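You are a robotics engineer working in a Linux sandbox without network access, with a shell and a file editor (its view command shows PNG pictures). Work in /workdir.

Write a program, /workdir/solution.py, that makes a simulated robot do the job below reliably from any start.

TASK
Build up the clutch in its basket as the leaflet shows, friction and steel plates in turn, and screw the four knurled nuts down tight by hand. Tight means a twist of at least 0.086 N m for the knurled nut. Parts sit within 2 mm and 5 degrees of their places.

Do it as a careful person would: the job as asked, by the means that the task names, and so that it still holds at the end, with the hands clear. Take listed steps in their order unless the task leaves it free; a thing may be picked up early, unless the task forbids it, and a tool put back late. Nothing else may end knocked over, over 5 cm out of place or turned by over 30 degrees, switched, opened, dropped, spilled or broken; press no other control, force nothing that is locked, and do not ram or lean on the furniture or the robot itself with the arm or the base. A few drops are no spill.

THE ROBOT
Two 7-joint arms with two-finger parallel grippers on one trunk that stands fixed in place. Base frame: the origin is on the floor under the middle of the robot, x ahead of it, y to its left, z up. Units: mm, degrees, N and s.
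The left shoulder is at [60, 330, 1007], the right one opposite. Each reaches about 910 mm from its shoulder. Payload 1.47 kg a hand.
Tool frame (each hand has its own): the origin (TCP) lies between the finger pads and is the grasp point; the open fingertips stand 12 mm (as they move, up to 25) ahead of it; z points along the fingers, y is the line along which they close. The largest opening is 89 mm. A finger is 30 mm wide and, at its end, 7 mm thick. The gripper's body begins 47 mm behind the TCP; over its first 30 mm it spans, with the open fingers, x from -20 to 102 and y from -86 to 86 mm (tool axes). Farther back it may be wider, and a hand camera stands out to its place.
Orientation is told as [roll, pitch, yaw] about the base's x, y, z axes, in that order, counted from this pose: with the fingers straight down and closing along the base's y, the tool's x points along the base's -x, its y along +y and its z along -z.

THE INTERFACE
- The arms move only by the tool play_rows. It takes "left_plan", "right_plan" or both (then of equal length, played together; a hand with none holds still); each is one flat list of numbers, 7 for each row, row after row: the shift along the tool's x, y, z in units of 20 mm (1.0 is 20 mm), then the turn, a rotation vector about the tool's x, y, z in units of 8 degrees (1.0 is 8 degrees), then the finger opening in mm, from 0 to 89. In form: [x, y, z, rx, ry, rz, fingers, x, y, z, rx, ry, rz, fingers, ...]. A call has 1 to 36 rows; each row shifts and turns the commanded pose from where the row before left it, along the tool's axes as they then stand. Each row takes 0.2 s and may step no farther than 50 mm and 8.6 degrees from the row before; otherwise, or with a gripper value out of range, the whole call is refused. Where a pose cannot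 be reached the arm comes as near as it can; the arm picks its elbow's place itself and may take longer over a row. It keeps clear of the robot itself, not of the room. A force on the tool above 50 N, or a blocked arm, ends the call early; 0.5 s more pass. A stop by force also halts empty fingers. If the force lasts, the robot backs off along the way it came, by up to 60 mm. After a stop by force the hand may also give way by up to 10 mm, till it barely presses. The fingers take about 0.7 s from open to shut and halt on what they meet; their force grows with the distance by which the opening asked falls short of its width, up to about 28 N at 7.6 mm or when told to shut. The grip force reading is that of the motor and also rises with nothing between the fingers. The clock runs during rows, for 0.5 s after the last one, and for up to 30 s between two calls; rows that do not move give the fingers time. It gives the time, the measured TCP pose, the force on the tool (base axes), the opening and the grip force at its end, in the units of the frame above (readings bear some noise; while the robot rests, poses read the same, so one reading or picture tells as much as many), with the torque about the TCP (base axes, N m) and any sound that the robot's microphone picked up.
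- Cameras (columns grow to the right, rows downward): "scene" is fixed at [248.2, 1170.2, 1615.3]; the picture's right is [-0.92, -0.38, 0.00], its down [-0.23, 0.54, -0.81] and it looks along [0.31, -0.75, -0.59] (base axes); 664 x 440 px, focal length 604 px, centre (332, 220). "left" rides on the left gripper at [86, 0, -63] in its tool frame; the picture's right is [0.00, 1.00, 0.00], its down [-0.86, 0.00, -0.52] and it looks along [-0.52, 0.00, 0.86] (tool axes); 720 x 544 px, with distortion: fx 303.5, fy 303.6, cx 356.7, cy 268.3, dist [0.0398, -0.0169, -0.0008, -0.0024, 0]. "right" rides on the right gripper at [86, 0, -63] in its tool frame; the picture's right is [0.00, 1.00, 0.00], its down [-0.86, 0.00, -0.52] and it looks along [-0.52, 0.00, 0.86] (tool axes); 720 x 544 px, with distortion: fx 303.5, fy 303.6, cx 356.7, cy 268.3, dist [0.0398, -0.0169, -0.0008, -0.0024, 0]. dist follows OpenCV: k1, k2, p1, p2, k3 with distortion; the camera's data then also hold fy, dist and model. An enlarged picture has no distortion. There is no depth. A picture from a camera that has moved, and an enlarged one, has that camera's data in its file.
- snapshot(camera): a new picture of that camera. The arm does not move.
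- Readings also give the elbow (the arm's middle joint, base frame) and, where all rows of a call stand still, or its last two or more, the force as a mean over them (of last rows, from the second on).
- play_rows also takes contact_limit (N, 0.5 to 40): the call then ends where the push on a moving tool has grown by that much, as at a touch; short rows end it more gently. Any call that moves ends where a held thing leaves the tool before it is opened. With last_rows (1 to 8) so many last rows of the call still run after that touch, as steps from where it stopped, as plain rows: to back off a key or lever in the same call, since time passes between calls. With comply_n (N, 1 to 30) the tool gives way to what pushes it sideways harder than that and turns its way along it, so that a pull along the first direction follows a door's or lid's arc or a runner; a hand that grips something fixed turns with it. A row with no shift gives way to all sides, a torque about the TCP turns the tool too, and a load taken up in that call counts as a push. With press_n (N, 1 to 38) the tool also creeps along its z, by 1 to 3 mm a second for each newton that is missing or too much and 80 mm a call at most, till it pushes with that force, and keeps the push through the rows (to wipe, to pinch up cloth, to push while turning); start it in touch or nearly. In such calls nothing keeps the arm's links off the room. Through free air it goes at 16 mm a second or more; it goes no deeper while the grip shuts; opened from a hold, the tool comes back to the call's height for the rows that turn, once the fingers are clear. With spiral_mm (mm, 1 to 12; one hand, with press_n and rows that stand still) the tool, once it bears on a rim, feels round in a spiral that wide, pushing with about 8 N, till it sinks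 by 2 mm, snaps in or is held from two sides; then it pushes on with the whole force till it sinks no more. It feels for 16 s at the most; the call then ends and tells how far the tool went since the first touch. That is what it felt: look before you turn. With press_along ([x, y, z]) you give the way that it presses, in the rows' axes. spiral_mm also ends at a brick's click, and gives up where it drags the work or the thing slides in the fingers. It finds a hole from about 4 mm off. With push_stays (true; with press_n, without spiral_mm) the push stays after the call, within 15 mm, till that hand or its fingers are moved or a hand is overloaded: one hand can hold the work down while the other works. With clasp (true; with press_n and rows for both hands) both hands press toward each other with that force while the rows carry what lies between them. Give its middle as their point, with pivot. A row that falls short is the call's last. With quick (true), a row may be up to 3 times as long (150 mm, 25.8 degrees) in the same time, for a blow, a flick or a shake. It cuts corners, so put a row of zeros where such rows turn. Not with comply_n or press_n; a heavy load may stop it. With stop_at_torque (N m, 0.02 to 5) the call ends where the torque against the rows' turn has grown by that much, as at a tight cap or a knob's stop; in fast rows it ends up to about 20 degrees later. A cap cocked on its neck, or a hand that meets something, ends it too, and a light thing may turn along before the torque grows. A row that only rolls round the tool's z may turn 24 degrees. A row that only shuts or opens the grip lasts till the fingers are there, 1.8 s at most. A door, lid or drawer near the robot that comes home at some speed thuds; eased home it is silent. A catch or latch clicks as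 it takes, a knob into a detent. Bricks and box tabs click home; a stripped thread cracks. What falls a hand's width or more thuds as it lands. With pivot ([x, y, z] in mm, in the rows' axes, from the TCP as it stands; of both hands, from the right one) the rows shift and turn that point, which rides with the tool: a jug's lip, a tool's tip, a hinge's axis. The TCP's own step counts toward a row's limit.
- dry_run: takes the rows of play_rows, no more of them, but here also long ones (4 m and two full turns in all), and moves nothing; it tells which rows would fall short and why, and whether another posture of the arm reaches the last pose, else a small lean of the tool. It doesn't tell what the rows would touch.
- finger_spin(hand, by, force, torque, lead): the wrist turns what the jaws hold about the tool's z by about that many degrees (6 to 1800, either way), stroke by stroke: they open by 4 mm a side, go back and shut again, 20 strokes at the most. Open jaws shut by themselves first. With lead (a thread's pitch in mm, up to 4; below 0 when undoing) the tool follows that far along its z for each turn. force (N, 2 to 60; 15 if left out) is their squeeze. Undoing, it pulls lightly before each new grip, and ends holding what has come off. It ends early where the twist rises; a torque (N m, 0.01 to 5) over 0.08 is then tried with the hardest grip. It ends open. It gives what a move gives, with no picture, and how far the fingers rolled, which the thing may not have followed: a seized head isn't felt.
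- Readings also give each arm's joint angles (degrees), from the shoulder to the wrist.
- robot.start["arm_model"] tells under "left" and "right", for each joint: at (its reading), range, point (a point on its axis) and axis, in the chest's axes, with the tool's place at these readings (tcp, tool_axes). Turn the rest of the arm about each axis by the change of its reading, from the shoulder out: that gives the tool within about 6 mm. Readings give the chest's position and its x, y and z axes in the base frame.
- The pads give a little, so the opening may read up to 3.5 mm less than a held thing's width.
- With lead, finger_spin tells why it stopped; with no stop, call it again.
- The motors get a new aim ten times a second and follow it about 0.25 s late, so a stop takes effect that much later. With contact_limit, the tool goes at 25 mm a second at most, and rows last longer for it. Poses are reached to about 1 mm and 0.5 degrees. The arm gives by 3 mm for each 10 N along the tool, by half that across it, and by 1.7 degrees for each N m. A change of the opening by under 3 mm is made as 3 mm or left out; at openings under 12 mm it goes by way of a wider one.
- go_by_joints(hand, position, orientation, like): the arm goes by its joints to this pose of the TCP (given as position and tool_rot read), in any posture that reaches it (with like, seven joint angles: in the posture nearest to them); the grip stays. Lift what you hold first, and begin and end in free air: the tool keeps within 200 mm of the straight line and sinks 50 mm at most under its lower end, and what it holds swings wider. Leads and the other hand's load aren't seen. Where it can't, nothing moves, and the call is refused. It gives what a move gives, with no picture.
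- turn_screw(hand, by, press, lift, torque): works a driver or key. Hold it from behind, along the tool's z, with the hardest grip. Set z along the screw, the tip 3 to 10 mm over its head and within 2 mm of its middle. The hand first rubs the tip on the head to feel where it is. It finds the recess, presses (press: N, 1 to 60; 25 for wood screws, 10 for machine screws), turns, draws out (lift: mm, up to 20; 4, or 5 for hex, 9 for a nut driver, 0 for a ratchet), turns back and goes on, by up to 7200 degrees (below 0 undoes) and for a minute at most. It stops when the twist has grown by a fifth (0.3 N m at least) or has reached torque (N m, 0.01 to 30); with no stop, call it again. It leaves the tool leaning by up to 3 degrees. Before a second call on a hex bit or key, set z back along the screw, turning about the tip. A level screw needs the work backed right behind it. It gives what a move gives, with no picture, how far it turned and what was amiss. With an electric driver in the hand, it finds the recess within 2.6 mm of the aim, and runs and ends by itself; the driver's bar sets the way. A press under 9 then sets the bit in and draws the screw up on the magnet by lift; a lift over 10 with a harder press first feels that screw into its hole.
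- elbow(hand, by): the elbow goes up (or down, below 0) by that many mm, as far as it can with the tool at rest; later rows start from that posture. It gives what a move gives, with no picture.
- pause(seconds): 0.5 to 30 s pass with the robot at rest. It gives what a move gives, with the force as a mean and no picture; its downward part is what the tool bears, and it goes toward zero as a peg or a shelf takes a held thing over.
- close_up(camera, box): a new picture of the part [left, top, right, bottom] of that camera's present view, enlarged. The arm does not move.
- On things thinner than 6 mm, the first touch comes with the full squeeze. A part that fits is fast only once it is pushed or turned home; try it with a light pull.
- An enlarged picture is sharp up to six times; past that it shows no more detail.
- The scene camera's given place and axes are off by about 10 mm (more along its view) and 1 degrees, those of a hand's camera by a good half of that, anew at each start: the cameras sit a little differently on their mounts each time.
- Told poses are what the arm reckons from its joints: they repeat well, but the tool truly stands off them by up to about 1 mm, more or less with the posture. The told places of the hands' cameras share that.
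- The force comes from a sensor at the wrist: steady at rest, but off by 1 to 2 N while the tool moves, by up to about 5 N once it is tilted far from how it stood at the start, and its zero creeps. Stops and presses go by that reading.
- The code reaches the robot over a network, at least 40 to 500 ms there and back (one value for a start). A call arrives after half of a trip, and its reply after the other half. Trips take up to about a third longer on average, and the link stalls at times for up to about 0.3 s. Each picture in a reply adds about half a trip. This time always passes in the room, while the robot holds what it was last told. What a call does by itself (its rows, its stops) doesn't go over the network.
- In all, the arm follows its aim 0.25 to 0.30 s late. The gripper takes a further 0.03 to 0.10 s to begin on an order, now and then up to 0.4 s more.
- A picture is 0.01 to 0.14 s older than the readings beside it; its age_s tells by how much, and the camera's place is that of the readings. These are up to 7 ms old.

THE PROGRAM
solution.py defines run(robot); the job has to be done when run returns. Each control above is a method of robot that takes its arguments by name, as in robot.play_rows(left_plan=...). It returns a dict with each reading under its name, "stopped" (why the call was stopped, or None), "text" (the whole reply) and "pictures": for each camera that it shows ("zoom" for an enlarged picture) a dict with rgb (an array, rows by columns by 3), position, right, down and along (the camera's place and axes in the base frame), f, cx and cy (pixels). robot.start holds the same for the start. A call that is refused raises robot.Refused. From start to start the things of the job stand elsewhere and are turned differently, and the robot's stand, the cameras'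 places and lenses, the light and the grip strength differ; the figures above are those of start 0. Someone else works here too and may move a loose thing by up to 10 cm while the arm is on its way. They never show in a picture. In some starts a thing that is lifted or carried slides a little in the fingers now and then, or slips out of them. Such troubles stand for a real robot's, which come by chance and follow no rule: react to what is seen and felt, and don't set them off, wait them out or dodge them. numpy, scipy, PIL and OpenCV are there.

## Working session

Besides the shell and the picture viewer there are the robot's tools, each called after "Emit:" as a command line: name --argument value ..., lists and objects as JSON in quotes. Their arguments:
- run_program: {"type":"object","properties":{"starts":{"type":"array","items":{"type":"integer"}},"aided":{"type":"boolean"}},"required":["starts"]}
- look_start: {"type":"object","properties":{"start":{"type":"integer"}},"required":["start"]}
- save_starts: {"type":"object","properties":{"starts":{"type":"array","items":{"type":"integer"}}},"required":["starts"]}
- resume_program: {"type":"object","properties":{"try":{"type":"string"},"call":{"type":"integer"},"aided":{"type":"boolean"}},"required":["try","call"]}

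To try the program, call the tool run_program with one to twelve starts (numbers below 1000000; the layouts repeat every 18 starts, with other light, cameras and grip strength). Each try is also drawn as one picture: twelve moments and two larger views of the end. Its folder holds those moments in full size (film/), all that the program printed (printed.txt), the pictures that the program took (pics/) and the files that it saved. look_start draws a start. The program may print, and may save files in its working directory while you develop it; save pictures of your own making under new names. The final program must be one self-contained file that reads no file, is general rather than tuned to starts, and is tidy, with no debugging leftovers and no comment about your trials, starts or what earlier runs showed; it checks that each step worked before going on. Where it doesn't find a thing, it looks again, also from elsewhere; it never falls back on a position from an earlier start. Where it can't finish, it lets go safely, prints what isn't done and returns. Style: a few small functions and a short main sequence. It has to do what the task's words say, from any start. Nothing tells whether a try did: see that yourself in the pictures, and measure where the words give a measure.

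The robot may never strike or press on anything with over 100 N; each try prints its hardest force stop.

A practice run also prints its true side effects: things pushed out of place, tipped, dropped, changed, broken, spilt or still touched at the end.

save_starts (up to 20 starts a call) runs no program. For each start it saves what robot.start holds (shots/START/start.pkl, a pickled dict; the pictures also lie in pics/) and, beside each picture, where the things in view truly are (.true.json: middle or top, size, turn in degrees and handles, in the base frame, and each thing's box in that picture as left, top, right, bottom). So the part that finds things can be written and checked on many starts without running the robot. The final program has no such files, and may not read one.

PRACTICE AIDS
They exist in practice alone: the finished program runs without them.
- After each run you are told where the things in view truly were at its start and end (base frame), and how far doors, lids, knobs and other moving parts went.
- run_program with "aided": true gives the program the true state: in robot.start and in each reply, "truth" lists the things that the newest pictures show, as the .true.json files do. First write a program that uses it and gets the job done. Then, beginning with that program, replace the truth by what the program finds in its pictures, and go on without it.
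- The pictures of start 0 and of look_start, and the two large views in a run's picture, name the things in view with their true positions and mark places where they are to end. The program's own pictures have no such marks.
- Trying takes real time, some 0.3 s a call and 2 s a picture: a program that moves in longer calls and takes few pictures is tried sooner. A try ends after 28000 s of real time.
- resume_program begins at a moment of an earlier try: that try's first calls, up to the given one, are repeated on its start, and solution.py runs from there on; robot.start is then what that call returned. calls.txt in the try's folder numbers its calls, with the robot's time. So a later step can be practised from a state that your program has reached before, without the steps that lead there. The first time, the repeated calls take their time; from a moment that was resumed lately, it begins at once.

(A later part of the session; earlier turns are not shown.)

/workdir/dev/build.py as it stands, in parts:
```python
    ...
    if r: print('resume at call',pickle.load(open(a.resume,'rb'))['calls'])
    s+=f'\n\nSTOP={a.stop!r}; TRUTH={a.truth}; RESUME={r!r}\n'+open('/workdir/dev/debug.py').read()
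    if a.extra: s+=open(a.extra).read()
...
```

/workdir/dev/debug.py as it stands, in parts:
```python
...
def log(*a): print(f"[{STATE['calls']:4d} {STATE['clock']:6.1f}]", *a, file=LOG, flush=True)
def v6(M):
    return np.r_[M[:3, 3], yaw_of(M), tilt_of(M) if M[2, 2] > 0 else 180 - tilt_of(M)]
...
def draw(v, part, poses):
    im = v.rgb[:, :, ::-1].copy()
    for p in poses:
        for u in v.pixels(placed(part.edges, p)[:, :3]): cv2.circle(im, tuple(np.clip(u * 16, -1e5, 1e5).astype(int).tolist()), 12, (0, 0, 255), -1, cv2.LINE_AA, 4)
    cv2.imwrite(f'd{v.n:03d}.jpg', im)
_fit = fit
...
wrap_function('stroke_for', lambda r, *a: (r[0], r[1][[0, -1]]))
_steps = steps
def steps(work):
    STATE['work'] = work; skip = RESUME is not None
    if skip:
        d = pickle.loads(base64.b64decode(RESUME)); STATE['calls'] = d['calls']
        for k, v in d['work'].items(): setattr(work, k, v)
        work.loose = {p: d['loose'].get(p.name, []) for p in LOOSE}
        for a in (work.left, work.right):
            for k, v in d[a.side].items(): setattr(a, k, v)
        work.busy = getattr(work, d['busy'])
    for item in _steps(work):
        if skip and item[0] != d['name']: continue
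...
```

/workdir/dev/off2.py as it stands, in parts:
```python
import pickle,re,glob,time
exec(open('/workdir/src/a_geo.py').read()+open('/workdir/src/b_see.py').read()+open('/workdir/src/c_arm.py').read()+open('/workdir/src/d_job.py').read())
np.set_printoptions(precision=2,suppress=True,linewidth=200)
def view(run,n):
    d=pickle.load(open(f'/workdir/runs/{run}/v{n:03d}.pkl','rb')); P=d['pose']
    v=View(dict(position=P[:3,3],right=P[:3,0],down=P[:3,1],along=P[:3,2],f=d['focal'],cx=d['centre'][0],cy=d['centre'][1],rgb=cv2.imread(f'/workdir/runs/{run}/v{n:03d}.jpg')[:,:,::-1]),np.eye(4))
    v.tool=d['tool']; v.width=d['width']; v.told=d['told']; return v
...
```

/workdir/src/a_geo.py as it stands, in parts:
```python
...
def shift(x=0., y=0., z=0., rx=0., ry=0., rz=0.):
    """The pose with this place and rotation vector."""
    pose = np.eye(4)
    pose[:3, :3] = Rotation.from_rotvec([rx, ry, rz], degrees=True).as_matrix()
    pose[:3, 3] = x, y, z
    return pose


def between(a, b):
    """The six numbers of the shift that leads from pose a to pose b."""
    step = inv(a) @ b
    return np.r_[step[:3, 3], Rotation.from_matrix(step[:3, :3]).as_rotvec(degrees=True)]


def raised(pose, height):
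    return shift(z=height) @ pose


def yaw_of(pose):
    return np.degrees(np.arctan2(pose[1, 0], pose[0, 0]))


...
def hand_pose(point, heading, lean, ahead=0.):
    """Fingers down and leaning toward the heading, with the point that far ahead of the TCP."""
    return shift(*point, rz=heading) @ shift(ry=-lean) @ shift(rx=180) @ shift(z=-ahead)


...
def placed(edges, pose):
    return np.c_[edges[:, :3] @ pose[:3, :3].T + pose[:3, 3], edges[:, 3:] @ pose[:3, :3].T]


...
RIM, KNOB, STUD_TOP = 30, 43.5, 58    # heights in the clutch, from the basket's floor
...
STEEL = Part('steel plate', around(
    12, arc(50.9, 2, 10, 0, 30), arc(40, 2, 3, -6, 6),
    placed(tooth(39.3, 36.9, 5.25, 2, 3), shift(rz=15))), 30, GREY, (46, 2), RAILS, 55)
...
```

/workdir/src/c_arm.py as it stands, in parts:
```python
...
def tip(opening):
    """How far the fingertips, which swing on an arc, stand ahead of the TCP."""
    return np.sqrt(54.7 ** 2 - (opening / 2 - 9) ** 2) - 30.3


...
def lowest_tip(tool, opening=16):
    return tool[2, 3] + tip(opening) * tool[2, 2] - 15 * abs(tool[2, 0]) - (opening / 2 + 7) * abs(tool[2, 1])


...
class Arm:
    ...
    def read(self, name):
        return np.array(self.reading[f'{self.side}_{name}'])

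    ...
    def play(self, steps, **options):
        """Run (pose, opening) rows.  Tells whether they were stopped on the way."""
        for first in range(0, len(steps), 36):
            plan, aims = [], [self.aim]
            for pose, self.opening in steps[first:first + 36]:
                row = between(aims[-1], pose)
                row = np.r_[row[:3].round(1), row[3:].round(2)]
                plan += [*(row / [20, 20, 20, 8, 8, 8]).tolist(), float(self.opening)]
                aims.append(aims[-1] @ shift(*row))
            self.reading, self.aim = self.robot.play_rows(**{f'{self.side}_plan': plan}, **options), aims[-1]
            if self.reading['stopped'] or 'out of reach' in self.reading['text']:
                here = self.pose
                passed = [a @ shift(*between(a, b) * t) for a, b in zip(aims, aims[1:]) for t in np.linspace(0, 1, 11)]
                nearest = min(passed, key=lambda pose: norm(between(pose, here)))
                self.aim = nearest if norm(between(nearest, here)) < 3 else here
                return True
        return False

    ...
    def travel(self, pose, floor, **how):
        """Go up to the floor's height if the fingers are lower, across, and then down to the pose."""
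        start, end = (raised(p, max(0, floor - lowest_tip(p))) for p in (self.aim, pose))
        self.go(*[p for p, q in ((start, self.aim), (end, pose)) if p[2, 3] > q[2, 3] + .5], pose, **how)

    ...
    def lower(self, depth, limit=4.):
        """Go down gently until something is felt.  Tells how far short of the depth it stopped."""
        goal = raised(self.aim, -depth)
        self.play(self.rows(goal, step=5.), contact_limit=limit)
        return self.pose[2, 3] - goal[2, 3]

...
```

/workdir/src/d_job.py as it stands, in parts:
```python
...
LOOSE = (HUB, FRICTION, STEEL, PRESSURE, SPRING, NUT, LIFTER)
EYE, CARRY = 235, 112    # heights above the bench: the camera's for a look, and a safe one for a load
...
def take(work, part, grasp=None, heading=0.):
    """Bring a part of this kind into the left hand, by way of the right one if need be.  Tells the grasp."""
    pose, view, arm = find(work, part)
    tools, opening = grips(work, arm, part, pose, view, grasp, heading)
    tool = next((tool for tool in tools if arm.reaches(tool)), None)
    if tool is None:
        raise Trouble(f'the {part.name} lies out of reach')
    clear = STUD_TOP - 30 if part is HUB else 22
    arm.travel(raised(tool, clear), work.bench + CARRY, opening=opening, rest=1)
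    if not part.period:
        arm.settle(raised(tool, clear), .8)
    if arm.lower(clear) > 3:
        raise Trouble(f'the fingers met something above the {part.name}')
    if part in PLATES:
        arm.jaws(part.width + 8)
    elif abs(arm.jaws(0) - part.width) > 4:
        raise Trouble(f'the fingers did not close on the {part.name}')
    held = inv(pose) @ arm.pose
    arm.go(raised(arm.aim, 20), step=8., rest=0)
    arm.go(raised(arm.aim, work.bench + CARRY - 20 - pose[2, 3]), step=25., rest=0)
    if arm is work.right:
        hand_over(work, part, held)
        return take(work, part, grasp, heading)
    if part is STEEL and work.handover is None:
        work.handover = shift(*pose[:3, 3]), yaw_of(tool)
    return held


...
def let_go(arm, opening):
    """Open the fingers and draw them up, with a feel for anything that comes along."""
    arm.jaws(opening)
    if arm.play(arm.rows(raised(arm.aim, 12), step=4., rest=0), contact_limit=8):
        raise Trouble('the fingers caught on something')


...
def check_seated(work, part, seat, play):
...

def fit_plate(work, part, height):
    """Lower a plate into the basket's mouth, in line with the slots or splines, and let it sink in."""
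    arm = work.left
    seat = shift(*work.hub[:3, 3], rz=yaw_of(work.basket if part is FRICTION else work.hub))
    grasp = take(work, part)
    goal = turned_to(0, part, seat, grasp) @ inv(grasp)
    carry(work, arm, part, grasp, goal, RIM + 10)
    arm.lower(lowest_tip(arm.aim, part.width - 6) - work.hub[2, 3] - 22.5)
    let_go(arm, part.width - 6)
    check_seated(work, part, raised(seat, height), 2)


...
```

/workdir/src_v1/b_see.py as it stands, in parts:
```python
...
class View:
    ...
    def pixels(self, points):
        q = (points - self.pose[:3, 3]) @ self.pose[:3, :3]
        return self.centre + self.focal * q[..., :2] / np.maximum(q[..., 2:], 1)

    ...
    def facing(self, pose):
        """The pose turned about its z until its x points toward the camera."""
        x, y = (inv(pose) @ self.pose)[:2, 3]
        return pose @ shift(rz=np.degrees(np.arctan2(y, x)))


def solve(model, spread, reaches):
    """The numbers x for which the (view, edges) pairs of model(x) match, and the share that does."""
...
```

Emit:
run_program --starts '[2,4,8,16]' --aided true

```text
start 2: the program ran to its end; ended at 299 s after 176 calls; force stops 0; side effects: none; picture: runs/025_start2/film.png
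truly, at the start (base frame, mm): clutch hub middle [608.0, 218.0, 769.0], turned -72.0 degrees; friction plate middle [618.0, 362.0, 751.0], turned -68.0 degrees; steel plate middle [644.0, -65.0, 750.0], turned -88.0 degrees; friction plate middle [618.0, 502.0, 751.0], turned -68.0 degrees; steel plate middle [632.0, -205.0, 750.0], turned -74.0 degrees; friction plate middle [762.0, 362.0, 751.0], turned -68.0 degrees; steel plate middle [788.0, -78.0, 750.0], turned -60.0 degrees; friction plate middle [762.0, 502.0, 751.0], turned -68.0 degrees; pressure plate middle [775.0, -218.0, 760.0], turned -85.0 degrees; clutch lifter middle [607.0, 71.0, 755.0], turned -90.0 degrees; clutch spring middle [607.0, 31.0, 770.0], turned -90.0 degrees; clutch spring middle [651.0, 111.0, 770.0], turned -90.0 degrees; clutch spring middle [651.0, 71.0, 770.0], turned -90.0 degrees; clutch spring middle [651.0, 31.0, 770.0], turned -90.0 degrees; knurled nut middle [563.0, 111.0, 765.0], turned -180.0 degrees; knurled nut middle [563.0, 71.0, 765.0], turned -180.0 degrees
truly, at the end (base frame, mm): clutch hub middle [785.0, 160.0, 805.0], turned -90.0 degrees; steel plate middle [785.0, 160.0, 784.0], turned -90.0 degrees; friction plate middle [785.0, 160.0, 787.0], turned -45.0 degrees; steel plate middle [785.0, 160.0, 789.0], turned -61.0 degrees; friction plate middle [785.0, 160.0, 792.0], turned -90.0 degrees; steel plate middle [788.0, -78.0, 750.0], turned -60.0 degrees; friction plate middle [762.0, 502.0, 751.0], turned -68.0 degrees; pressure plate middle [775.0, -218.0, 760.0], turned -85.0 degrees; clutch lifter middle [607.0, 71.0, 755.0], turned -90.0 degrees; clutch spring middle [607.0, 31.0, 770.0], turned -90.0 degrees; clutch spring middle [651.0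, 71.0, 770.0], turned -90.0 degrees; clutch spring middle [651.0, 31.0, 770.0], turned -90.0 degrees; knurled nut middle [563.0, 111.0, 765.0], turned -180.0 degrees; knurled nut middle [563.0, 71.0, 765.0], turned -180.0 degrees; knurled nut middle [563.0, 31.0, 765.0], turned -180.0 degrees; knurled nut middle [607.0, 111.0, 765.0], turned -180.0 degrees
Not done: plate 6 (steel plate) and all after it, because the fingers met something above the steel plate.

start 4: the program ran to its end; ended at 430 s after 232 calls; force stops 1, the hardest at 60 N; side effects: clutch lifter is still touched; picture: runs/025_start4/film.png
truly, at the start (base frame, mm): clutch hub middle [619.0, 212.0, 769.0], turned -75.0 degrees; friction plate middle [667.0, 366.0, 751.0], turned -64.0 degrees; steel plate middle [590.0, -80.0, 750.0], turned -80.0 degrees; friction plate middle [659.0, 505.0, 751.0], turned -64.0 degrees; steel plate middle [597.0, -219.0, 750.0], turned -66.0 degrees; friction plate middle [811.0, 374.0, 751.0], turned -64.0 degrees; steel plate middle [734.0, -73.0, 750.0], turned -52.0 degrees; friction plate middle [803.0, 514.0, 751.0], turned -64.0 degrees; pressure plate middle [741.0, -212.0, 760.0], turned -77.0 degrees; clutch lifter middle [599.0, 77.0, 755.0], turned -88.0 degrees; clutch spring middle [600.0, 37.0, 770.0], turned -88.0 degrees; clutch spring middle [642.0, 118.0, 770.0], turned -88.0 degrees; clutch spring middle [643.0, 78.0, 770.0], turned -88.0 degrees; clutch spring middle [644.0, 38.0, 770.0], turned -88.0 degrees; knurled nut middle [554.0, 115.0, 765.0], turned -178.0 degrees; knurled nut middle [555.0, 75.0, 765.0], turned -178.0 degrees
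truly, at the end (base frame, mm): clutch hub middle [785.0, 160.0, 805.0], turned -88.0 degrees; steel plate middle [785.0, 160.0, 789.0], turned -60.0 degrees; friction plate middle [785.0, 160.0, 792.0], turned -45.0 degrees; steel plate middle [785.0, 160.0, 795.0], turned -59.0 degrees; friction plate middle [785.0, 160.0, 797.0], turned -45.0 degrees; pressure plate middle [741.0, -212.0, 760.0], turned -77.0 degrees; clutch lifter middle [531.0, 369.0, 966.0], turned -44.0 degrees; clutch spring middle [600.0, 37.0, 770.0], turned -88.0 degrees; clutch spring middle [641.0, 118.0, 770.0], turned -88.0 degrees; clutch spring middle [643.0, 78.0, 770.0], turned -88.0 degrees; clutch spring middle [644.0, 38.0, 770.0], turned -88.0 degrees; knurled nut middle [553.0, 115.0, 765.0], turned -178.0 degrees; knurled nut middle [555.0, 75.0, 765.0], turned -178.0 degrees; knurled nut middle [556.0, 35.0, 765.0], turned -178.0 degrees; knurled nut middle [597.0, 117.0, 765.0], turned -178.0 degrees; sprocket carrier middle [685.0, -390.0, 829.0], turned -90.0 degrees
Not done: the lifter and all after it, because the left arm was stopped on its way.

start 8: the program ran to its end; ended at 337 s after 231 calls; force stops 0; side effects: clutch lifter is still touched; picture: runs/025_start8/film.png
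truly, at the start (base frame, mm): clutch hub middle [607.0, 218.0, 769.0], turned -72.0 degrees; friction plate middle [618.0, 362.0, 751.0], turned -68.0 degrees; steel plate middle [676.0, -61.0, 750.0], turned -101.0 degrees; friction plate middle [618.0, 502.0, 751.0], turned -68.0 degrees; steel plate middle [632.0, -194.0, 750.0], turned -87.0 degrees; friction plate middle [762.0, 362.0, 751.0], turned -68.0 degrees; steel plate middle [813.0, -106.0, 750.0], turned -73.0 degrees; friction plate middle [762.0, 502.0, 751.0], turned -68.0 degrees; pressure plate middle [769.0, -239.0, 760.0], turned -98.0 degrees; clutch lifter middle [620.0, 75.0, 755.0], turned -91.0 degrees; clutch spring middle [619.0, 35.0, 770.0], turned -91.0 degrees; clutch spring middle [665.0, 114.0, 770.0], turned -91.0 degrees; clutch spring middle [664.0, 74.0, 770.0], turned -91.0 degrees; clutch spring middle [663.0, 34.0, 770.0], turned -91.0 degrees; knurled nut middle [577.0, 116.0, 765.0], turned 179.0 degrees; knurled nut middle [576.0, 76.0, 765.0], turned 179.0 degrees
truly, at the end (base frame, mm): clutch hub middle [785.0, 159.0, 805.0], turned -90.0 degrees; steel plate middle [785.0, 159.0, 784.0], turned -89.0 degrees; friction plate middle [785.0, 160.0, 787.0], turned -90.0 degrees; steel plate middle [785.0, 160.0, 789.0], turned -60.0 degrees; friction plate middle [785.0, 159.0, 792.0], turned -45.0 degrees; steel plate middle [786.0, 160.0, 797.0], turned -60.0 degrees; friction plate middle [785.0, 159.0, 800.0], turned -45.0 degrees; clutch lifter middle [526.0, 371.0, 968.0], turned -47.0 degrees; clutch spring middle [619.0, 35.0, 770.0], turned -91.0 degrees; clutch spring middle [665.0, 114.0, 770.0], turned -91.0 degrees; clutch spring middle [664.0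, 74.0, 770.0], turned -91.0 degrees; clutch spring middle [663.0, 34.0, 770.0], turned -91.0 degrees; knurled nut middle [577.0, 116.0, 765.0], turned 179.0 degrees; knurled nut middle [576.0, 76.0, 765.0], turned 179.0 degrees; knurled nut middle [575.0, 36.0, 765.0], turned 179.0 degrees; knurled nut middle [621.0, 115.0, 765.0], turned 179.0 degrees
Not done: the lifter and all after it, because the left arm was stopped on its way.

start 16: the program ran to its end; ended at 411 s after 232 calls; force stops 1, the hardest at 50 N; side effects: clutch lifter is still touched; picture: runs/025_start16/film.png
truly, at the start (base frame, mm): clutch hub middle [615.0, 223.0, 769.0], turned -70.0 degrees; friction plate middle [604.0, 365.0, 751.0], turned -66.0 degrees; steel plate middle [679.0, -52.0, 750.0], turned -100.0 degrees; friction plate middle [601.0, 505.0, 751.0], turned -66.0 degrees; steel plate middle [639.0, -186.0, 750.0], turned -86.0 degrees; friction plate middle [748.0, 368.0, 751.0], turned -66.0 degrees; steel plate middle [817.0, -94.0, 750.0], turned -72.0 degrees; friction plate middle [745.0, 508.0, 751.0], turned -66.0 degrees; pressure plate middle [776.0, -228.0, 760.0], turned -97.0 degrees; clutch lifter middle [615.0, 88.0, 755.0], turned -90.0 degrees; clutch spring middle [615.0, 48.0, 770.0], turned -90.0 degrees; clutch spring middle [659.0, 128.0, 770.0], turned -90.0 degrees; clutch spring middle [659.0, 88.0, 770.0], turned -90.0 degrees; clutch spring middle [659.0, 48.0, 770.0], turned -90.0 degrees; knurled nut middle [571.0, 128.0, 765.0], turned 180.0 degrees; knurled nut middle [571.0, 88.0, 765.0], turned 180.0 degrees
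truly, at the end (base frame, mm): clutch hub middle [785.0, 159.0, 805.0], turned -90.0 degrees; friction plate middle [785.0, 159.0, 782.0], turned -45.0 degrees; friction plate middle [785.0, 160.0, 787.0], turned -45.0 degrees; steel plate middle [785.0, 160.0, 789.0], turned -60.0 degrees; friction plate middle [785.0, 160.0, 792.0], turned -45.0 degrees; steel plate middle [785.0, 160.0, 797.0], turned -59.0 degrees; friction plate middle [785.0, 160.0, 800.0], turned -45.0 degrees; pressure plate middle [776.0, -228.0, 760.0], turned -97.0 degrees; clutch lifter middle [529.0, 369.0, 965.0], turned -45.0 degrees; clutch spring middle [615.0, 48.0, 770.0], turned -90.0 degrees; clutch spring middle [659.0, 128.0, 770.0], turned -90.0 degrees; clutch spring middle [659.0, 88.0, 770.0], turned -90.0 degrees; clutch spring middle [659.0, 48.0, 770.0], turned -90.0 degrees; knurled nut middle [571.0, 128.0, 765.0], turned 180.0 degrees; knurled nut middle [571.0, 88.0, 765.0], turned 180.0 degrees; knurled nut middle [571.0, 48.0, 765.0], turned 180.0 degrees
Not done: the lifter and all after it, because the left arm was stopped on its way.
```

```bash
cd /workdir; tail -n 7 runs/025_start2/log.txt | cut -c1-200; for s in 4 8 16; do echo "--- $s"; sed -n '/== plate 6/,$p' runs/025_start$s/log.txt | grep -v "TRUTH\|  r " | cut -c1-200 | tail -n 28; done
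```

```text
[ 170  285.9]   TRUTH [('clutch h', [785.0, 160.0, 805.0], 0), ('friction', [785.0, 160.0, 782.0], 0), ('steel pl', [785.0, 160.0, 784.0], 0), ('friction', [785.0, 160.0, 787.0], 0), ('steel pl', [785
[ 170  285.9] == plate 6 (steel plate) real 401
[ 173  292.8]   spot v41 steel plate [array([789.56, -79.48, 749.71,  -0.29,   0.  ])] off [-0.48 -0.35  0.5 ] [1.0]
[ 175  297.4]    STOP stopped in row 6 (right hand): the force on the tool changed by as much as was asked; the commanded pose now lies on the row's line, as far along as t
[ 175  297.4]    r lower [22.0] -> 3.4 [786.1 -79.1 769.1  -2.9  14.2] err [ 0.32  0.15 -0.08] F [ 0.  -0.9  0.9] w 43.6 0.1
[ 175  297.4] !! TROUBLE the fingers met something above the steel plate
[ 176  298.5] end real 413
--- 4
[ 176  322.5]   in_hand v42 steel plate [590.95 -79.76 853.32   7.6    1.23] moved(tool) [ 0.29  0.68 -2.61  1.23 -0.26] [0.67, 0.67, 0.67, 0.66, 0.67, 0.67] w 63.6 truth [590.0, -79.0, 855.0] yaw -52
[ 178  327.5]    STOP stopped in row 4 (right hand): the force on the tool changed by as much as was asked; the commanded pose now lies on the row's line, as far along as t
[ 183  338.3]   spot v43 steel plate [array([592.59, -76.8 , 747.72,   6.97,   0.  ])] off [ 2.28  1.77 -0.11] [1.0]
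[ 185  343.4]    l lower [22.0] -> 1.1 [590.  -77.6 766.1   3.1   9.9] err [ 0.25 -0.66  1.11] F [ 0.4 -0.1  1.9] w 44.0 0.7
[ 186  345.1]    l jaws [63.0] -> 62.9 [589.9 -77.6 764.7   3.1   9.9] err [ 0.15 -0.66 -0.29] F [ 0.1  0.6 -0.4] w 62.9 0.1
[ 191  352.1]   in_hand v44 steel plate [784.49 160.41 852.37  -0.18   3.19] moved(tool) [-0.21  0.72 -1.92  3.19 -0.35] [0.64, 0.64, 0.64, 0.64, 0.64, 0.41] w 63.3 truth [784.0, 161.0, 855.0] yaw -60
[ 192  355.0]    l settle [0.8] -> None [784.  160.4 829.3  -3.7   7.3] err [ 0.07 -0.27 -0.22] F [ 0.3  0.6 -0.3] w 63.3 0.1
[ 193  356.8]    l lower [8.4] -> -0.6 [783.5 160.4 820.5  -3.7   7.3] err [-0.41 -0.3  -0.54] F [ 0.5  0.5 -0.3] w 63.3 0.1
[ 194  358.7]    l jaws [49.0] -> 49.2 [783.8 160.7 822.3  -3.7   7.4] err [-0.11 -0.    1.26] F [1.  1.  2.8] w 49.2 0.1
[ 197  362.8]   spot v45 steel plate [array([785.83, 160.49, 792.44, 112.82,   0.  ])] off [ 0.46 -0.49  0.42] [0.92]
[ 198  362.8] == plate 7 (friction plate) real 491
[ 200  367.3]   spot v46 friction plate [array([802.59, 514.79, 748.28, -19.16,   0.  ])] off [-0.46  0.52  0.09] [0.83]
[ 202  372.4]    l lower [22.0] -> 1.2 [799.9 515.  765.    3.   12.2] err [0.33 0.41 1.14] F [0.3 0.  2.7] w 52.2 0.0
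[ 203  374.2]    l jaws [71.0] -> 71.0 [799.4 514.9 763.7   3.   12.2] err [-0.17  0.31 -0.16] F [0.3 0.5 0.2] w 71.0 0.1
[ 208  381.3]   in_hand v47 friction plate [784.38 160.72 851.81  -0.07   0.25] moved(tool) [-1.3  -0.27 -1.03  0.25 -0.19] [0.66, 0.67, 0.67, 0.67, 0.67, 0.66] w 71.0 truth [784.0, 160.0, 854.0] yaw 
[ 210  386.2]    l settle [0.8] -> None [783.5 160.5 829.5  22.3  11.7] err [-0.15  0.05  0.05] F [ 0.5  0.3 -0.1] w 71.0 0.0
[ 211  387.9]    l lower [8.8] -> -0.5 [783.7 160.7 820.1  22.3  11.7] err [ 0.03  0.25 -0.46] F [0.5 0.4 0.1] w 71.0 0.0
[ 212  389.9]    l jaws [57.0] -> 57.4 [784.3 160.5 821.6  22.3  11.8] err [0.63 0.05 1.04] F [1.  0.9 2.8] w 57.4 0.7
[ 215  394.5]   spot v48 friction plate [array([784.97, 161.32, 795.13,   0.06,   0.14])] off [-0.4   0.34  1.11] [0.83]
[ 216  394.5] == the lifter real 522
[ 218  398.4]   spot v49 lifter [array([599.1 ,  77.23, 741.51, 116.36,   0.  ])] off [-0.49 -0.19 -0.  ] [0.88]
[ 220  403.6]    l settle [0.8] -> None [589.4  86.9 806.2 -44.8   8.1] err [ 0.03 -0.04 -0.  ] F [0.5 0.3 0.3] w 24.1 0.1
[ 221  405.9]    l lower [22.0] -> 0.5 [589.8  86.8 784.7 -44.8   8.1] err [ 0.42 -0.16  0.52] F [ 0.1 -0.2  1.9] w 24.1 0.4
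[ 222  407.9]    l jaws [0.0] -> 15.9 [589.9  87.  784.8 -44.8   8. ] err [0.52 0.04 0.62] F [0.  0.1 2.7] w 15.9 24.3
[ 227  414.0]   in_hand v50 lifter [786.03 161.37 850.86 -39.82   1.22] moved(tool) [-0.13 -0.45  0.18  0.58  0.  ] [0.56, 0.56, 0.2] w 15.9 truth [785.0, 160.0, 864.0] yaw -88.0 tilt 1
[ 231  425.2]    STOP stopped in row 2 (left hand): the force on the tool passed its limit at 60 N (the readings are from after the stop); the commanded pose is now the mea
[ 231  425.2] !! TROUBLE the left arm was stopped on its way
[ 232  429.6] end real 578
--- 8
[ 188  278.2]    STOP stopped in row 7 (left hand): the force on the tool changed by as much as was asked; the commanded pose now lies on the row's line, as far along as th
[ 188  278.2]    l lower [22.0] -> 0.7 [673.3 -60.9 766.3 -18.2   9.9] err [-0.52  0.61 -0.21] F [0.8 0.2 0.7] w 43.5 0.1
[ 189  279.6]    l jaws [63.0] -> 62.4 [673.3 -61.  766.1 -18.2   9.9] err [-0.52  0.51 -0.41] F [ 0.6  0.3 -0.3] w 62.4 0.1
[ 194  285.0]   in_hand v44 steel plate [785.13 158.06 852.85  -0.52   2.32] moved(tool) [-0.72 -0.24 -2.6   2.42 -0.32] [0.7, 0.7, 0.7, 0.7, 0.7, 0.7] w 62.4 truth [785.0, 161.0, 854.0] yaw -61.0 til
[ 195  286.8]    l settle [0.8] -> None [784.3  158.1  830.2   -4.8    7.52] err [ 0.15  0.02 -0.27] F [ 0.6  0.2 -0.2] w 62.4 0.1
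[ 196  288.2]    l lower [8.3] -> -0.2 [784.2  158.2  822.    -4.8    7.52] err [ 0.07  0.14 -0.2 ] F [0.4 0.1 0. ] w 62.4 0.1
[ 197  289.6]    l jaws [49.0] -> 48.3 [784.4  158.6  822.8   -4.8    7.52] err [0.27 0.54 0.6 ] F [1.1 1.4 2.6] w 48.3 0.1
[ 200  293.0]   spot v45 steel plate [array([785.82, 158.58, 795.31, 175.61,   0.  ])] off [0.19 0.55 2.49] [0.99]
[ 200  293.0] !! TROUBLE the steel plate is not seated
[ 201  293.0] == plate 7 (friction plate) real 440
[ 203  296.3]   spot v46 friction plate [array([763.05, 500.71, 748.65,  22.59,   0.  ])] off [-0.27  0.06  0.02] [0.9]
[ 205  300.3]    l lower [22.0] -> 0.5 [761.5 500.8 765.3   0.2  10.1] err [1.02 0.06 0.52] F [ 0.2 -0.1  1.5] w 51.5 0.0
[ 206  301.7]    l jaws [71.0] -> 71.0 [761.4 500.8 765.7  -0.   10.1] err [0.92 0.06 0.92] F [0.9 0.2 2. ] w 71.0 0.0
[ 211  307.7]   in_hand v47 friction plate [786.15 157.67 850.84  44.71   0.42] moved(tool) [ 0.13 -0.09  0.55  0.36 -0.33] [0.73, 0.73, 0.42, 0.73, 0.73, 0.73] w 71.0 truth [786.0, 159.0, 853.0] yaw 
[ 212  309.6]    l settle [0.8] -> None [784.3 156.7 834.   22.4  10.4] err [ 0.2  -0.2   0.42] F [0.4 0.4 0.1] w 71.0 0.2
[ 213  311.2]    l lower [12.4] -> 0.1 [784.2 157.5 821.3  22.5  10.4] err [0.07 0.56 0.11] F [0.  0.7 0.5] w 71.0 0.2
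[ 214  312.6]    l jaws [57.0] -> 57.0 [784.3 157.2 822.4  22.5  10.4] err [0.17 0.26 1.21] F [0.2 0.9 2.5] w 57.0 0.1
[ 217  316.6]   spot v48 friction plate [array([785.83, 158.22, 798.36,   0.26,   3.17])] off [0.2  0.19 3.55] [0.91]
[ 217  316.6] !! TROUBLE the friction plate is not seated
[ 218  316.6] == the lifter real 475
[ 220  319.1]   spot v49 lifter [array([ 620.35,   73.86,  741.69, -179.26,    0.  ])] off [-0.44  0.26  0.  ] [0.88]
[ 222  323.0]    l settle [0.8] -> None [610.1  83.8 806.4 -45.1   8. ] err [-0.19  0.07 -0.01] F [0.7 0.  0.6] w 23.7 0.0
[ 223  325.0]    l lower [22.0] -> 0.8 [610.5  83.8 785.2 -45.    8. ] err [0.25 0.06 0.81] F [0.4 0.2 2.8] w 23.7 0.1
[ 224  326.6]    l jaws [0.0] -> 16.0 [610.8  83.8 785.3 -45.    7.9] err [0.55 0.06 0.91] F [0.5 0.  3.2] w 16.0 24.7
[ 229  331.8]   in_hand v50 lifter [786.66 158.14 851.67 -45.05   1.1 ] moved(tool) [-0.06 -0.28 -0.15  0.44  0.  ] [0.71, 0.71, 0.15] w 16.0 truth [786.0, 159.0, 864.0] yaw -91.0 tilt 1
[ 230  333.6]    TEXT left hand out of reach, approached as far as the arm can: row 3 (row 3: the arm is stretched; short by 3.0 mm and 4.0 degrees)
[ 230  333.6] !! TROUBLE the left arm was stopped on its way
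[ 231  336.6] end real 507
--- 16
[ 184  328.9]    STOP stopped in row 7 (left hand): the force on the tool changed by as much as was asked; the commanded pose now lies on the row's line, as far along as th
[ 184  328.9]    l lower [22.0] -> -0.1 [677.3 -50.7 765.7 -17.9  10. ] err [-0.46  0.23 -0.09] F [ 0.4 -0.1  0.4] w 43.6 0.0
[ 185  330.6]    l jaws [63.0] -> 62.5 [677.3 -50.7 765.3 -17.9  10. ] err [-0.46  0.23 -0.49] F [ 0.2 -0.1 -0.1] w 62.5 0.0
[ 190  336.7]   in_hand v44 steel plate [783.2  160.2  853.4   -0.45   0.89] moved(tool) [-0.49 -0.07 -1.43  0.95 -0.3 ] [0.61, 0.61, 0.6, 0.61, 0.61, 0.61] w 62.5 truth [783.0, 162.0, 855.0] yaw -60.
[ 193  342.7]    l settle [0.8] -> None [782.5  159.2  831.4   -2.9    9.56] err [0.02 0.05 0.21] F [ 0.3  0.1 -0.4] w 62.5 0.1
[ 194  344.4]    l lower [8.3] -> -0.0 [782.7  159.   822.8   -2.9    9.56] err [ 0.24 -0.1  -0.07] F [0.4 0.  0. ] w 62.5 0.0
[ 195  346.1]    l jaws [49.0] -> 48.8 [782.7  159.1  823.3   -2.4    9.56] err [ 0.24 -0.    0.43] F [0.4 0.1 0.6] w 48.8 0.1
[ 198  350.1]   spot v45 steel plate [array([785.19, 158.93, 795.39, -90.52,   0.  ])] off [ 0.16 -0.26  2.56] [0.84]
[ 198  350.1] !! TROUBLE the steel plate is not seated
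[ 199  350.1] == plate 7 (friction plate) real 479
[ 201  354.4]   spot v46 friction plate [array([744.62, 507.05, 748.81, -21.63,   0.  ])] off [-0.73 -0.24  1.32] [0.79]
[ 203  359.3]    l lower [22.0] -> -0.3 [742.2 507.1 764.7  -0.1  10. ] err [ 0.14  0.04 -0.26] F [0.2 0.1 0.8] w 51.7 0.1
[ 204  361.8]    l jaws [71.0] -> 71.5 [742.4 507.2 765.2  -0.1  10.1] err [0.34 0.14 0.24] F [-0.7  0.2  3.5] w 71.5 0.0
[ 209  369.6]   in_hand v47 friction plate [785.1  158.92 850.4   -0.18   0.4 ] moved(tool) [-0.47 -0.17  0.63  0.26  0.24] [0.62, 0.63, 0.31, 0.62, 0.63, 0.31] w 70.8 truth [785.0, 159.0, 852.0] yaw 
[ 210  372.3]    l settle [0.8] -> None [783.7 159.  832.8  21.1  10.2] err [0.21 0.2  0.1 ] F [0.2 0.  0.3] w 70.8 0.0
[ 211  374.2]    l lower [11.6] -> -0.3 [783.7 158.9 820.8  21.1  10.2] err [ 0.25  0.11 -0.31] F [0.1 0.  0.5] w 70.8 0.1
[ 212  376.8]    l jaws [57.0] -> 57.6 [783.9 158.7 821.5  21.1  10.2] err [ 0.45 -0.09  0.39] F [-0.4 -0.2  3.8] w 57.6 0.5
[ 215  381.4]   spot v48 friction plate [array([784.4 , 159.37, 798.19,  -0.35,   2.58])] off [-0.63  0.17  3.36] [0.75]
[ 215  381.4] !! TROUBLE the friction plate is not seated
[ 216  381.4] == the lifter real 518
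[ 218  385.0]   spot v49 lifter [array([614.91,  87.36, 742.14, -77.85,   0.  ])] off [-0.1  -0.22 -0.  ] [0.9]
[ 220  389.9]    l settle [0.8] -> None [605.4  97.2 806.7 -45.1   8.2] err [ 0.06  0.01 -0.06] F [ 0.3 -0.2  0.7] w 24.4 0.0
[ 221  392.2]    l lower [22.0] -> 0.0 [605.6  97.1 784.8 -45.1   8.1] err [ 0.22 -0.11  0.06] F [-0.3  0.5  1.6] w 24.4 0.3
[ 222  393.9]    l jaws [0.0] -> 16.1 [605.7  97.2 784.9 -45.1   8.1] err [ 0.32 -0.01  0.16] F [0.2 0.1 1.1] w 16.1 25.7
[ 227  399.6]   in_hand v50 lifter [786.01 160.14 851.32 -52.57   0.69] moved(tool) [-0.06 -0.58 -0.12  0.4   0.  ] [0.59, 0.59, 0.11] w 16.1 truth [786.0, 160.0, 864.0] yaw -90.0 tilt 0
[ 231  407.4]    STOP stopped in row 3 (left hand): the force on the tool passed its limit at 50 N (the readings are from after the stop); the commanded pose is now the mea
[ 231  407.4] !! TROUBLE the left arm was stopped on its way
[ 232  410.7] end real 569
```

```bash
cd /workdir; python3 - <<'E'
p='src/b_see.py'; s=open(p).read()
s=s.replace('''        """The pose turned about its z until its x points toward the camera."""
        x, y = (inv(pose) @ self.pose)[:2, 3]
        return pose @ shift(rz=np.degrees(np.arctan2(y, x)))
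''','''        """The turn about its z after which the pose's x points toward the camera."""
        x, y = (inv(pose) @ self.pose)[:2, 3]
        return shift(rz=np.degrees(np.arctan2(y, x)))
''')
s=s.replace('''    if not part.period:
        guess, spread = view.facing(guess), (*spread[:5], .01)
    x, score = solve(lambda x: [(view, placed(part.edges, guess @ shift(*x)))], spread, (10, 7, 5, 4, 3, 2, 2))
    return guess @ shift(*x), score
''','''    turn = np.eye(4)
    if not part.period:
        turn, spread = view.facing(guess), (*spread[:5], .01)
    x, score = solve(lambda x: [(view, placed(part.edges, guess @ turn @ shift(*x)))], spread, (10, 7, 5, 4, 3, 2, 2))
    return guess @ turn @ shift(*x) @ inv(turn), score
''')
open(p,'w').write(s)
p='dev/debug.py'; s=open(p).read()
s=s.replace("    for p in poses:\n        for u in v.pixels(placed(part.edges, p)","    for p in poses:\n        p = p if part.period else p @ v.facing(p)\n        for u in v.pixels(placed(part.edges, p)")
s=s.replace("""_steps = steps
def steps(work):
    STATE['work'] = work; skip = RESUME is not None
    if skip:
        d = pickle.loads(base64.b64decode(RESUME)); STATE['calls'] = d['calls']
        for k, v in d['work'].items(): setattr(work, k, v)
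        work.loose = {p: d['loose'].get(p.name, []) for p in LOOSE}
        for a in (work.left, work.right):
            for k, v in d[a.side].items(): setattr(a, k, v)
        work.busy = getattr(work, d['busy'])
""","""def restore(work):
    d = pickle.loads(base64.b64decode(RESUME)); STATE['calls'] = d['calls']
    for k, v in d['work'].items(): setattr(work, k, v)
    work.loose = {p: d['loose'].get(p.name, []) for p in LOOSE}
    for a in (work.left, work.right):
        for k, v in d[a.side].items(): setattr(a, k, v)
        if norm(between(a.aim, a.pose)) > 3: a.aim = a.pose; a.opening = float(a.read('gripper_width'))
    work.busy = getattr(work, d['busy'])
    return d
_steps = steps
def steps(work):
    STATE['work'] = work; skip = RESUME is not None
    if skip: d = restore(work)
""")
open(p,'w').write(s)
p='src/c_arm.py'; s=open(p).read()
s=s.replace("""            if self.reading['stopped'] or""","""            if 'press_n' in options:
                self.aim = self.pose
            if self.reading['stopped'] or""")
open(p,'w').write(s)
p='src/d_job.py'; s=open(p).read()
s=s.replace('''def fit_plate(''','''def rub_down(work, seat):
    """Press on a plate that hangs, with a fingertip on each side of the hub, and rub it round until it drops."""
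    arm = work.left
    tool = hand_pose(work.hub[:3, 3] + (2, 0, RIM + 8), yaw_of(work.basket), 9, tip(83))
    arm.travel(tool, work.bench + CARRY, opening=83, step=15., rest=3)
    arm.lower(lowest_tip(arm.aim, 83) - seat[2, 3])
    turns = np.arange(24) * np.pi / 4
    ring = [shift(1.5 * np.cos(a), 1.5 * np.sin(a)) @ arm.aim @ shift(rz=2 * np.sin(a / 3)) for a in turns]
    arm.play([(pose, 83) for pose in [arm.aim] * 4 + ring + [arm.aim] * 2], press_n=6)
    let_go(arm, 83)


def fit_plate(''')
open(p,'w').write(s)
E
cat > dev/x2.py <<'E'
def steps(work):
    restore(work)
    def test(work):
        seat = raised(work.hub, 4.4 + 13)
        for i in range(2):
            rub_down(work, seat); log(STATE['robot'].pause(seconds=.5)['text'][:300])
            check_seated(work, STEEL, seat, 1.6)
    yield 'test', test, ()
_play = Arm.play
def play(s, steps, **o):
    r = _play(s, steps, **o)
    if 'press_n' in o: log('press', v6(s.pose), s.read('force'), 'tip', lowest_tip(s.pose, 83), s.reading['text'][:400])
    return r
Arm.play = play
E
cat dev/x1.py dev/x2.py > dev/x.py; python3 dev/build.py --resume runs/025_start8/state_plate_6.pkl --extra dev/x.py; sed -n 196,201p runs/025_start8/calls.txt
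```

```text
resume at call 168
196 288.2 s play_rows
197 289.6 s play_rows
198 291.0 s play_rows
199 293.0 s play_rows
200 293.1 s close_up
201 293.2 s snapshot
```

Emit:
resume_program --try "025_start8" --call 199 --aided true

```text
start 8: the program ran to its end; ended at 330 s after 19 calls; force stops 0; side effects: none; picture: runs/026_start8/film.png
truly, at the start (base frame, mm): clutch hub middle [607.0, 218.0, 769.0], turned -72.0 degrees; friction plate middle [618.0, 362.0, 751.0], turned -68.0 degrees; steel plate middle [676.0, -61.0, 750.0], turned -101.0 degrees; friction plate middle [618.0, 502.0, 751.0], turned -68.0 degrees; steel plate middle [632.0, -194.0, 750.0], turned -87.0 degrees; friction plate middle [762.0, 362.0, 751.0], turned -68.0 degrees; steel plate middle [813.0, -106.0, 750.0], turned -73.0 degrees; friction plate middle [762.0, 502.0, 751.0], turned -68.0 degrees; pressure plate middle [769.0, -239.0, 760.0], turned -98.0 degrees; clutch lifter middle [620.0, 75.0, 755.0], turned -91.0 degrees; clutch spring middle [619.0, 35.0, 770.0], turned -91.0 degrees; clutch spring middle [665.0, 114.0, 770.0], turned -91.0 degrees; clutch spring middle [664.0, 74.0, 770.0], turned -91.0 degrees; clutch spring middle [663.0, 34.0, 770.0], turned -91.0 degrees; knurled nut middle [577.0, 116.0, 765.0], turned 179.0 degrees; knurled nut middle [576.0, 76.0, 765.0], turned 179.0 degrees
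truly, at the end (base frame, mm): clutch hub middle [785.0, 159.0, 805.0], turned -90.0 degrees; friction plate middle [785.0, 159.0, 782.0], turned -90.0 degrees; steel plate middle [785.0, 159.0, 784.0], turned -89.0 degrees; friction plate middle [785.0, 160.0, 787.0], turned -90.0 degrees; steel plate middle [785.0, 160.0, 789.0], turned -61.0 degrees; friction plate middle [785.0, 159.0, 792.0], turned -45.0 degrees; steel plate middle [785.0, 159.0, 795.0], turned -61.0 degrees; friction plate middle [762.0, 502.0, 751.0], turned -68.0 degrees; clutch spring middle [619.0, 35.0, 770.0], turned -91.0 degrees; clutch spring middle [665.0, 114.0, 770.0], turned -91.0 degrees; clutch spring middle [664.0, 74.0, 770.0], turned -91.0 degrees; clutch spring middle [663.0, 34.0, 770.0], turned -91.0 degrees; knurled nut middle [577.0, 116.0, 765.0], turned 179.0 degrees; knurled nut middle [575.0, 36.0, 765.0], turned 179.0 degrees; knurled nut middle [621.0, 115.0, 765.0], turned 179.0 degrees; sprocket carrier middle [685.0, -390.0, 829.0], turned -90.0 degrees
```

```bash
cd /workdir; cat runs/026_start8/log.txt | cut -c1-330
```

```text
[ 170  297.6]    STOP stopped in row 5 (left hand): the force on the tool changed by as much as was asked; the commanded pose now lies on the row's line, as far along as th
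[ 170  297.6]    l lower [17.7] -> 8.1 [786.5  158.2  816.9   -0.1    9.01] err [0.85 0.16 0.1 ] F [0.3 0.4 1.7] w 82.9 0.2
[ 171  304.7] press [787.6  158.1  811.9   -0.3    9.01] [-0.5  0.6  3.9] tip 795.6898557916919 clock: 304.7
left_position: [787.6, 158.1, 811.9]
left_tool_rot: [0.4, 9.0, 179.7]
left_force: [-0.5, 0.6, 3.9]
left_moment: [0.03, 0.15, -0.03]
left_gripper_width: 83.5
left_grip_force: 1.3
left_joint angles: [17.6, 64.2, -9.0, 46.0, 7.2, 61.4, 11.0]
left_elbow: [335.2, 250.9, 1088.0]
right_position: [520.7, -368.5, 1000.2]
right_tool_rot: [0.1, 0.0, 180.0]
right_force: [0.0, -0.1, 0.1]
right_mom
[ 172  305.9]    l jaws [83.0] -> 83.5 [787.6  158.2  811.9   -0.3    8.91] err [0.  0.1 0. ] F [-0.6  0.7  4. ] w 83.5 0.6
[ 174  308.2] clock: 308.2
left_position: [787.2, 157.5, 821.7]
left_tool_rot: [0.5, 9.0, 179.7]
left_force: [0.5, 0.2, 0.2]
left_mean force: [0.65, 0.2, 0.21]
left_moment: [-0.03, 0.08, 0.0]
left_gripper_width: 83.2
left_grip_force: 0.1
left_joint angles: [17.6, 63.6, -8.9, 45.5, 7.1, 62.4, 11.1]
left_elbow: [33
[ 176  310.3]   spot v1 steel plate [array([785.55, 158.67, 793.05,   0.06,   0.  ])] off [-0.08  0.64  0.23] [0.98]
[ 177  310.3]   TRUTH [('clutch h', [785.0, 159.0, 805.0], 0), ('friction', [785.0, 159.0, 782.0], 0), ('steel pl', [785.0, 159.0, 784.0], 0), ('friction', [785.0, 160.0, 787.0], 0), ('steel pl', [785.0, 160.0, 789.0], 0), ('friction', [785.0, 159.0, 792.0], 0), ('steel pl', [785.0, 160.0, 795.0], 0)]
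[ 179  315.1]    STOP stopped in row 5 (left hand): the force on the tool changed by as much as was asked; the commanded pose now lies on the row's line, as far along as th
[ 179  315.1]    l lower [17.5] -> 3.6 [785.3 158.1 812.4   0.1   9. ] err [-0.16  0.24  0.12] F [0.2 0.2 1.4] w 83.5 0.1
[ 180  321.8] press [787.2 157.8 812.5   0.2   9.3] [0.4 0.7 4.9] tip 796.5578136888706 clock: 321.8
left_position: [787.2, 157.8, 812.5]
left_tool_rot: [0.0, 9.3, -179.8]
left_force: [0.4, 0.7, 4.9]
left_moment: [0.04, 0.14, 0.05]
left_gripper_width: 83.2
left_grip_force: 0.7
left_joint angles: [17.7, 63.7, -8.6, 47.0, 6.2, 60.6, 12.1]
left_elbow: [335.0, 251.0, 1090.1]
right_position: [520.7, -368.4, 1000.2]
right_tool_rot: [0.1, 0.0, 180.0]
right_force: [0.3, 0.2, 0.3]
right_momen
[ 181  322.9]    l jaws [83.0] -> 83.2 [787.2 157.8 812.4   0.2   9.3] err [ 0.   0.  -0.1] F [0.2 0.7 5. ] w 83.2 0.9
[ 183  325.4] clock: 325.4
left_position: [786.5, 158.0, 820.1]
left_tool_rot: [0.1, 9.2, -179.8]
left_force: [0.5, 0.2, 0.3]
left_mean force: [0.5, 0.18, 0.4]
left_moment: [-0.04, 0.09, 0.01]
left_gripper_width: 82.6
left_grip_force: 0.1
left_joint angles: [17.6, 63.0, -8.5, 47.0, 6.2, 61.5, 12.0]
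left_elbow: [3
[ 185  327.5]   spot v2 steel plate [array([785.47, 157.9 , 793.11,   0.06,   0.  ])] off [-0.16 -0.13  0.29] [1.0]
[ 186  327.5]   TRUTH [('clutch h', [785.0, 159.0, 805.0], 0), ('friction', [785.0, 159.0, 782.0], 0), ('steel pl', [785.0, 159.0, 784.0], 0), ('friction', [785.0, 160.0, 787.0], 0), ('steel pl', [785.0, 160.0, 789.0], 0), ('friction', [785.0, 159.0, 792.0], 0), ('steel pl', [785.0, 159.0, 795.0], 0)]
[ 187  330.3] end real 386
```

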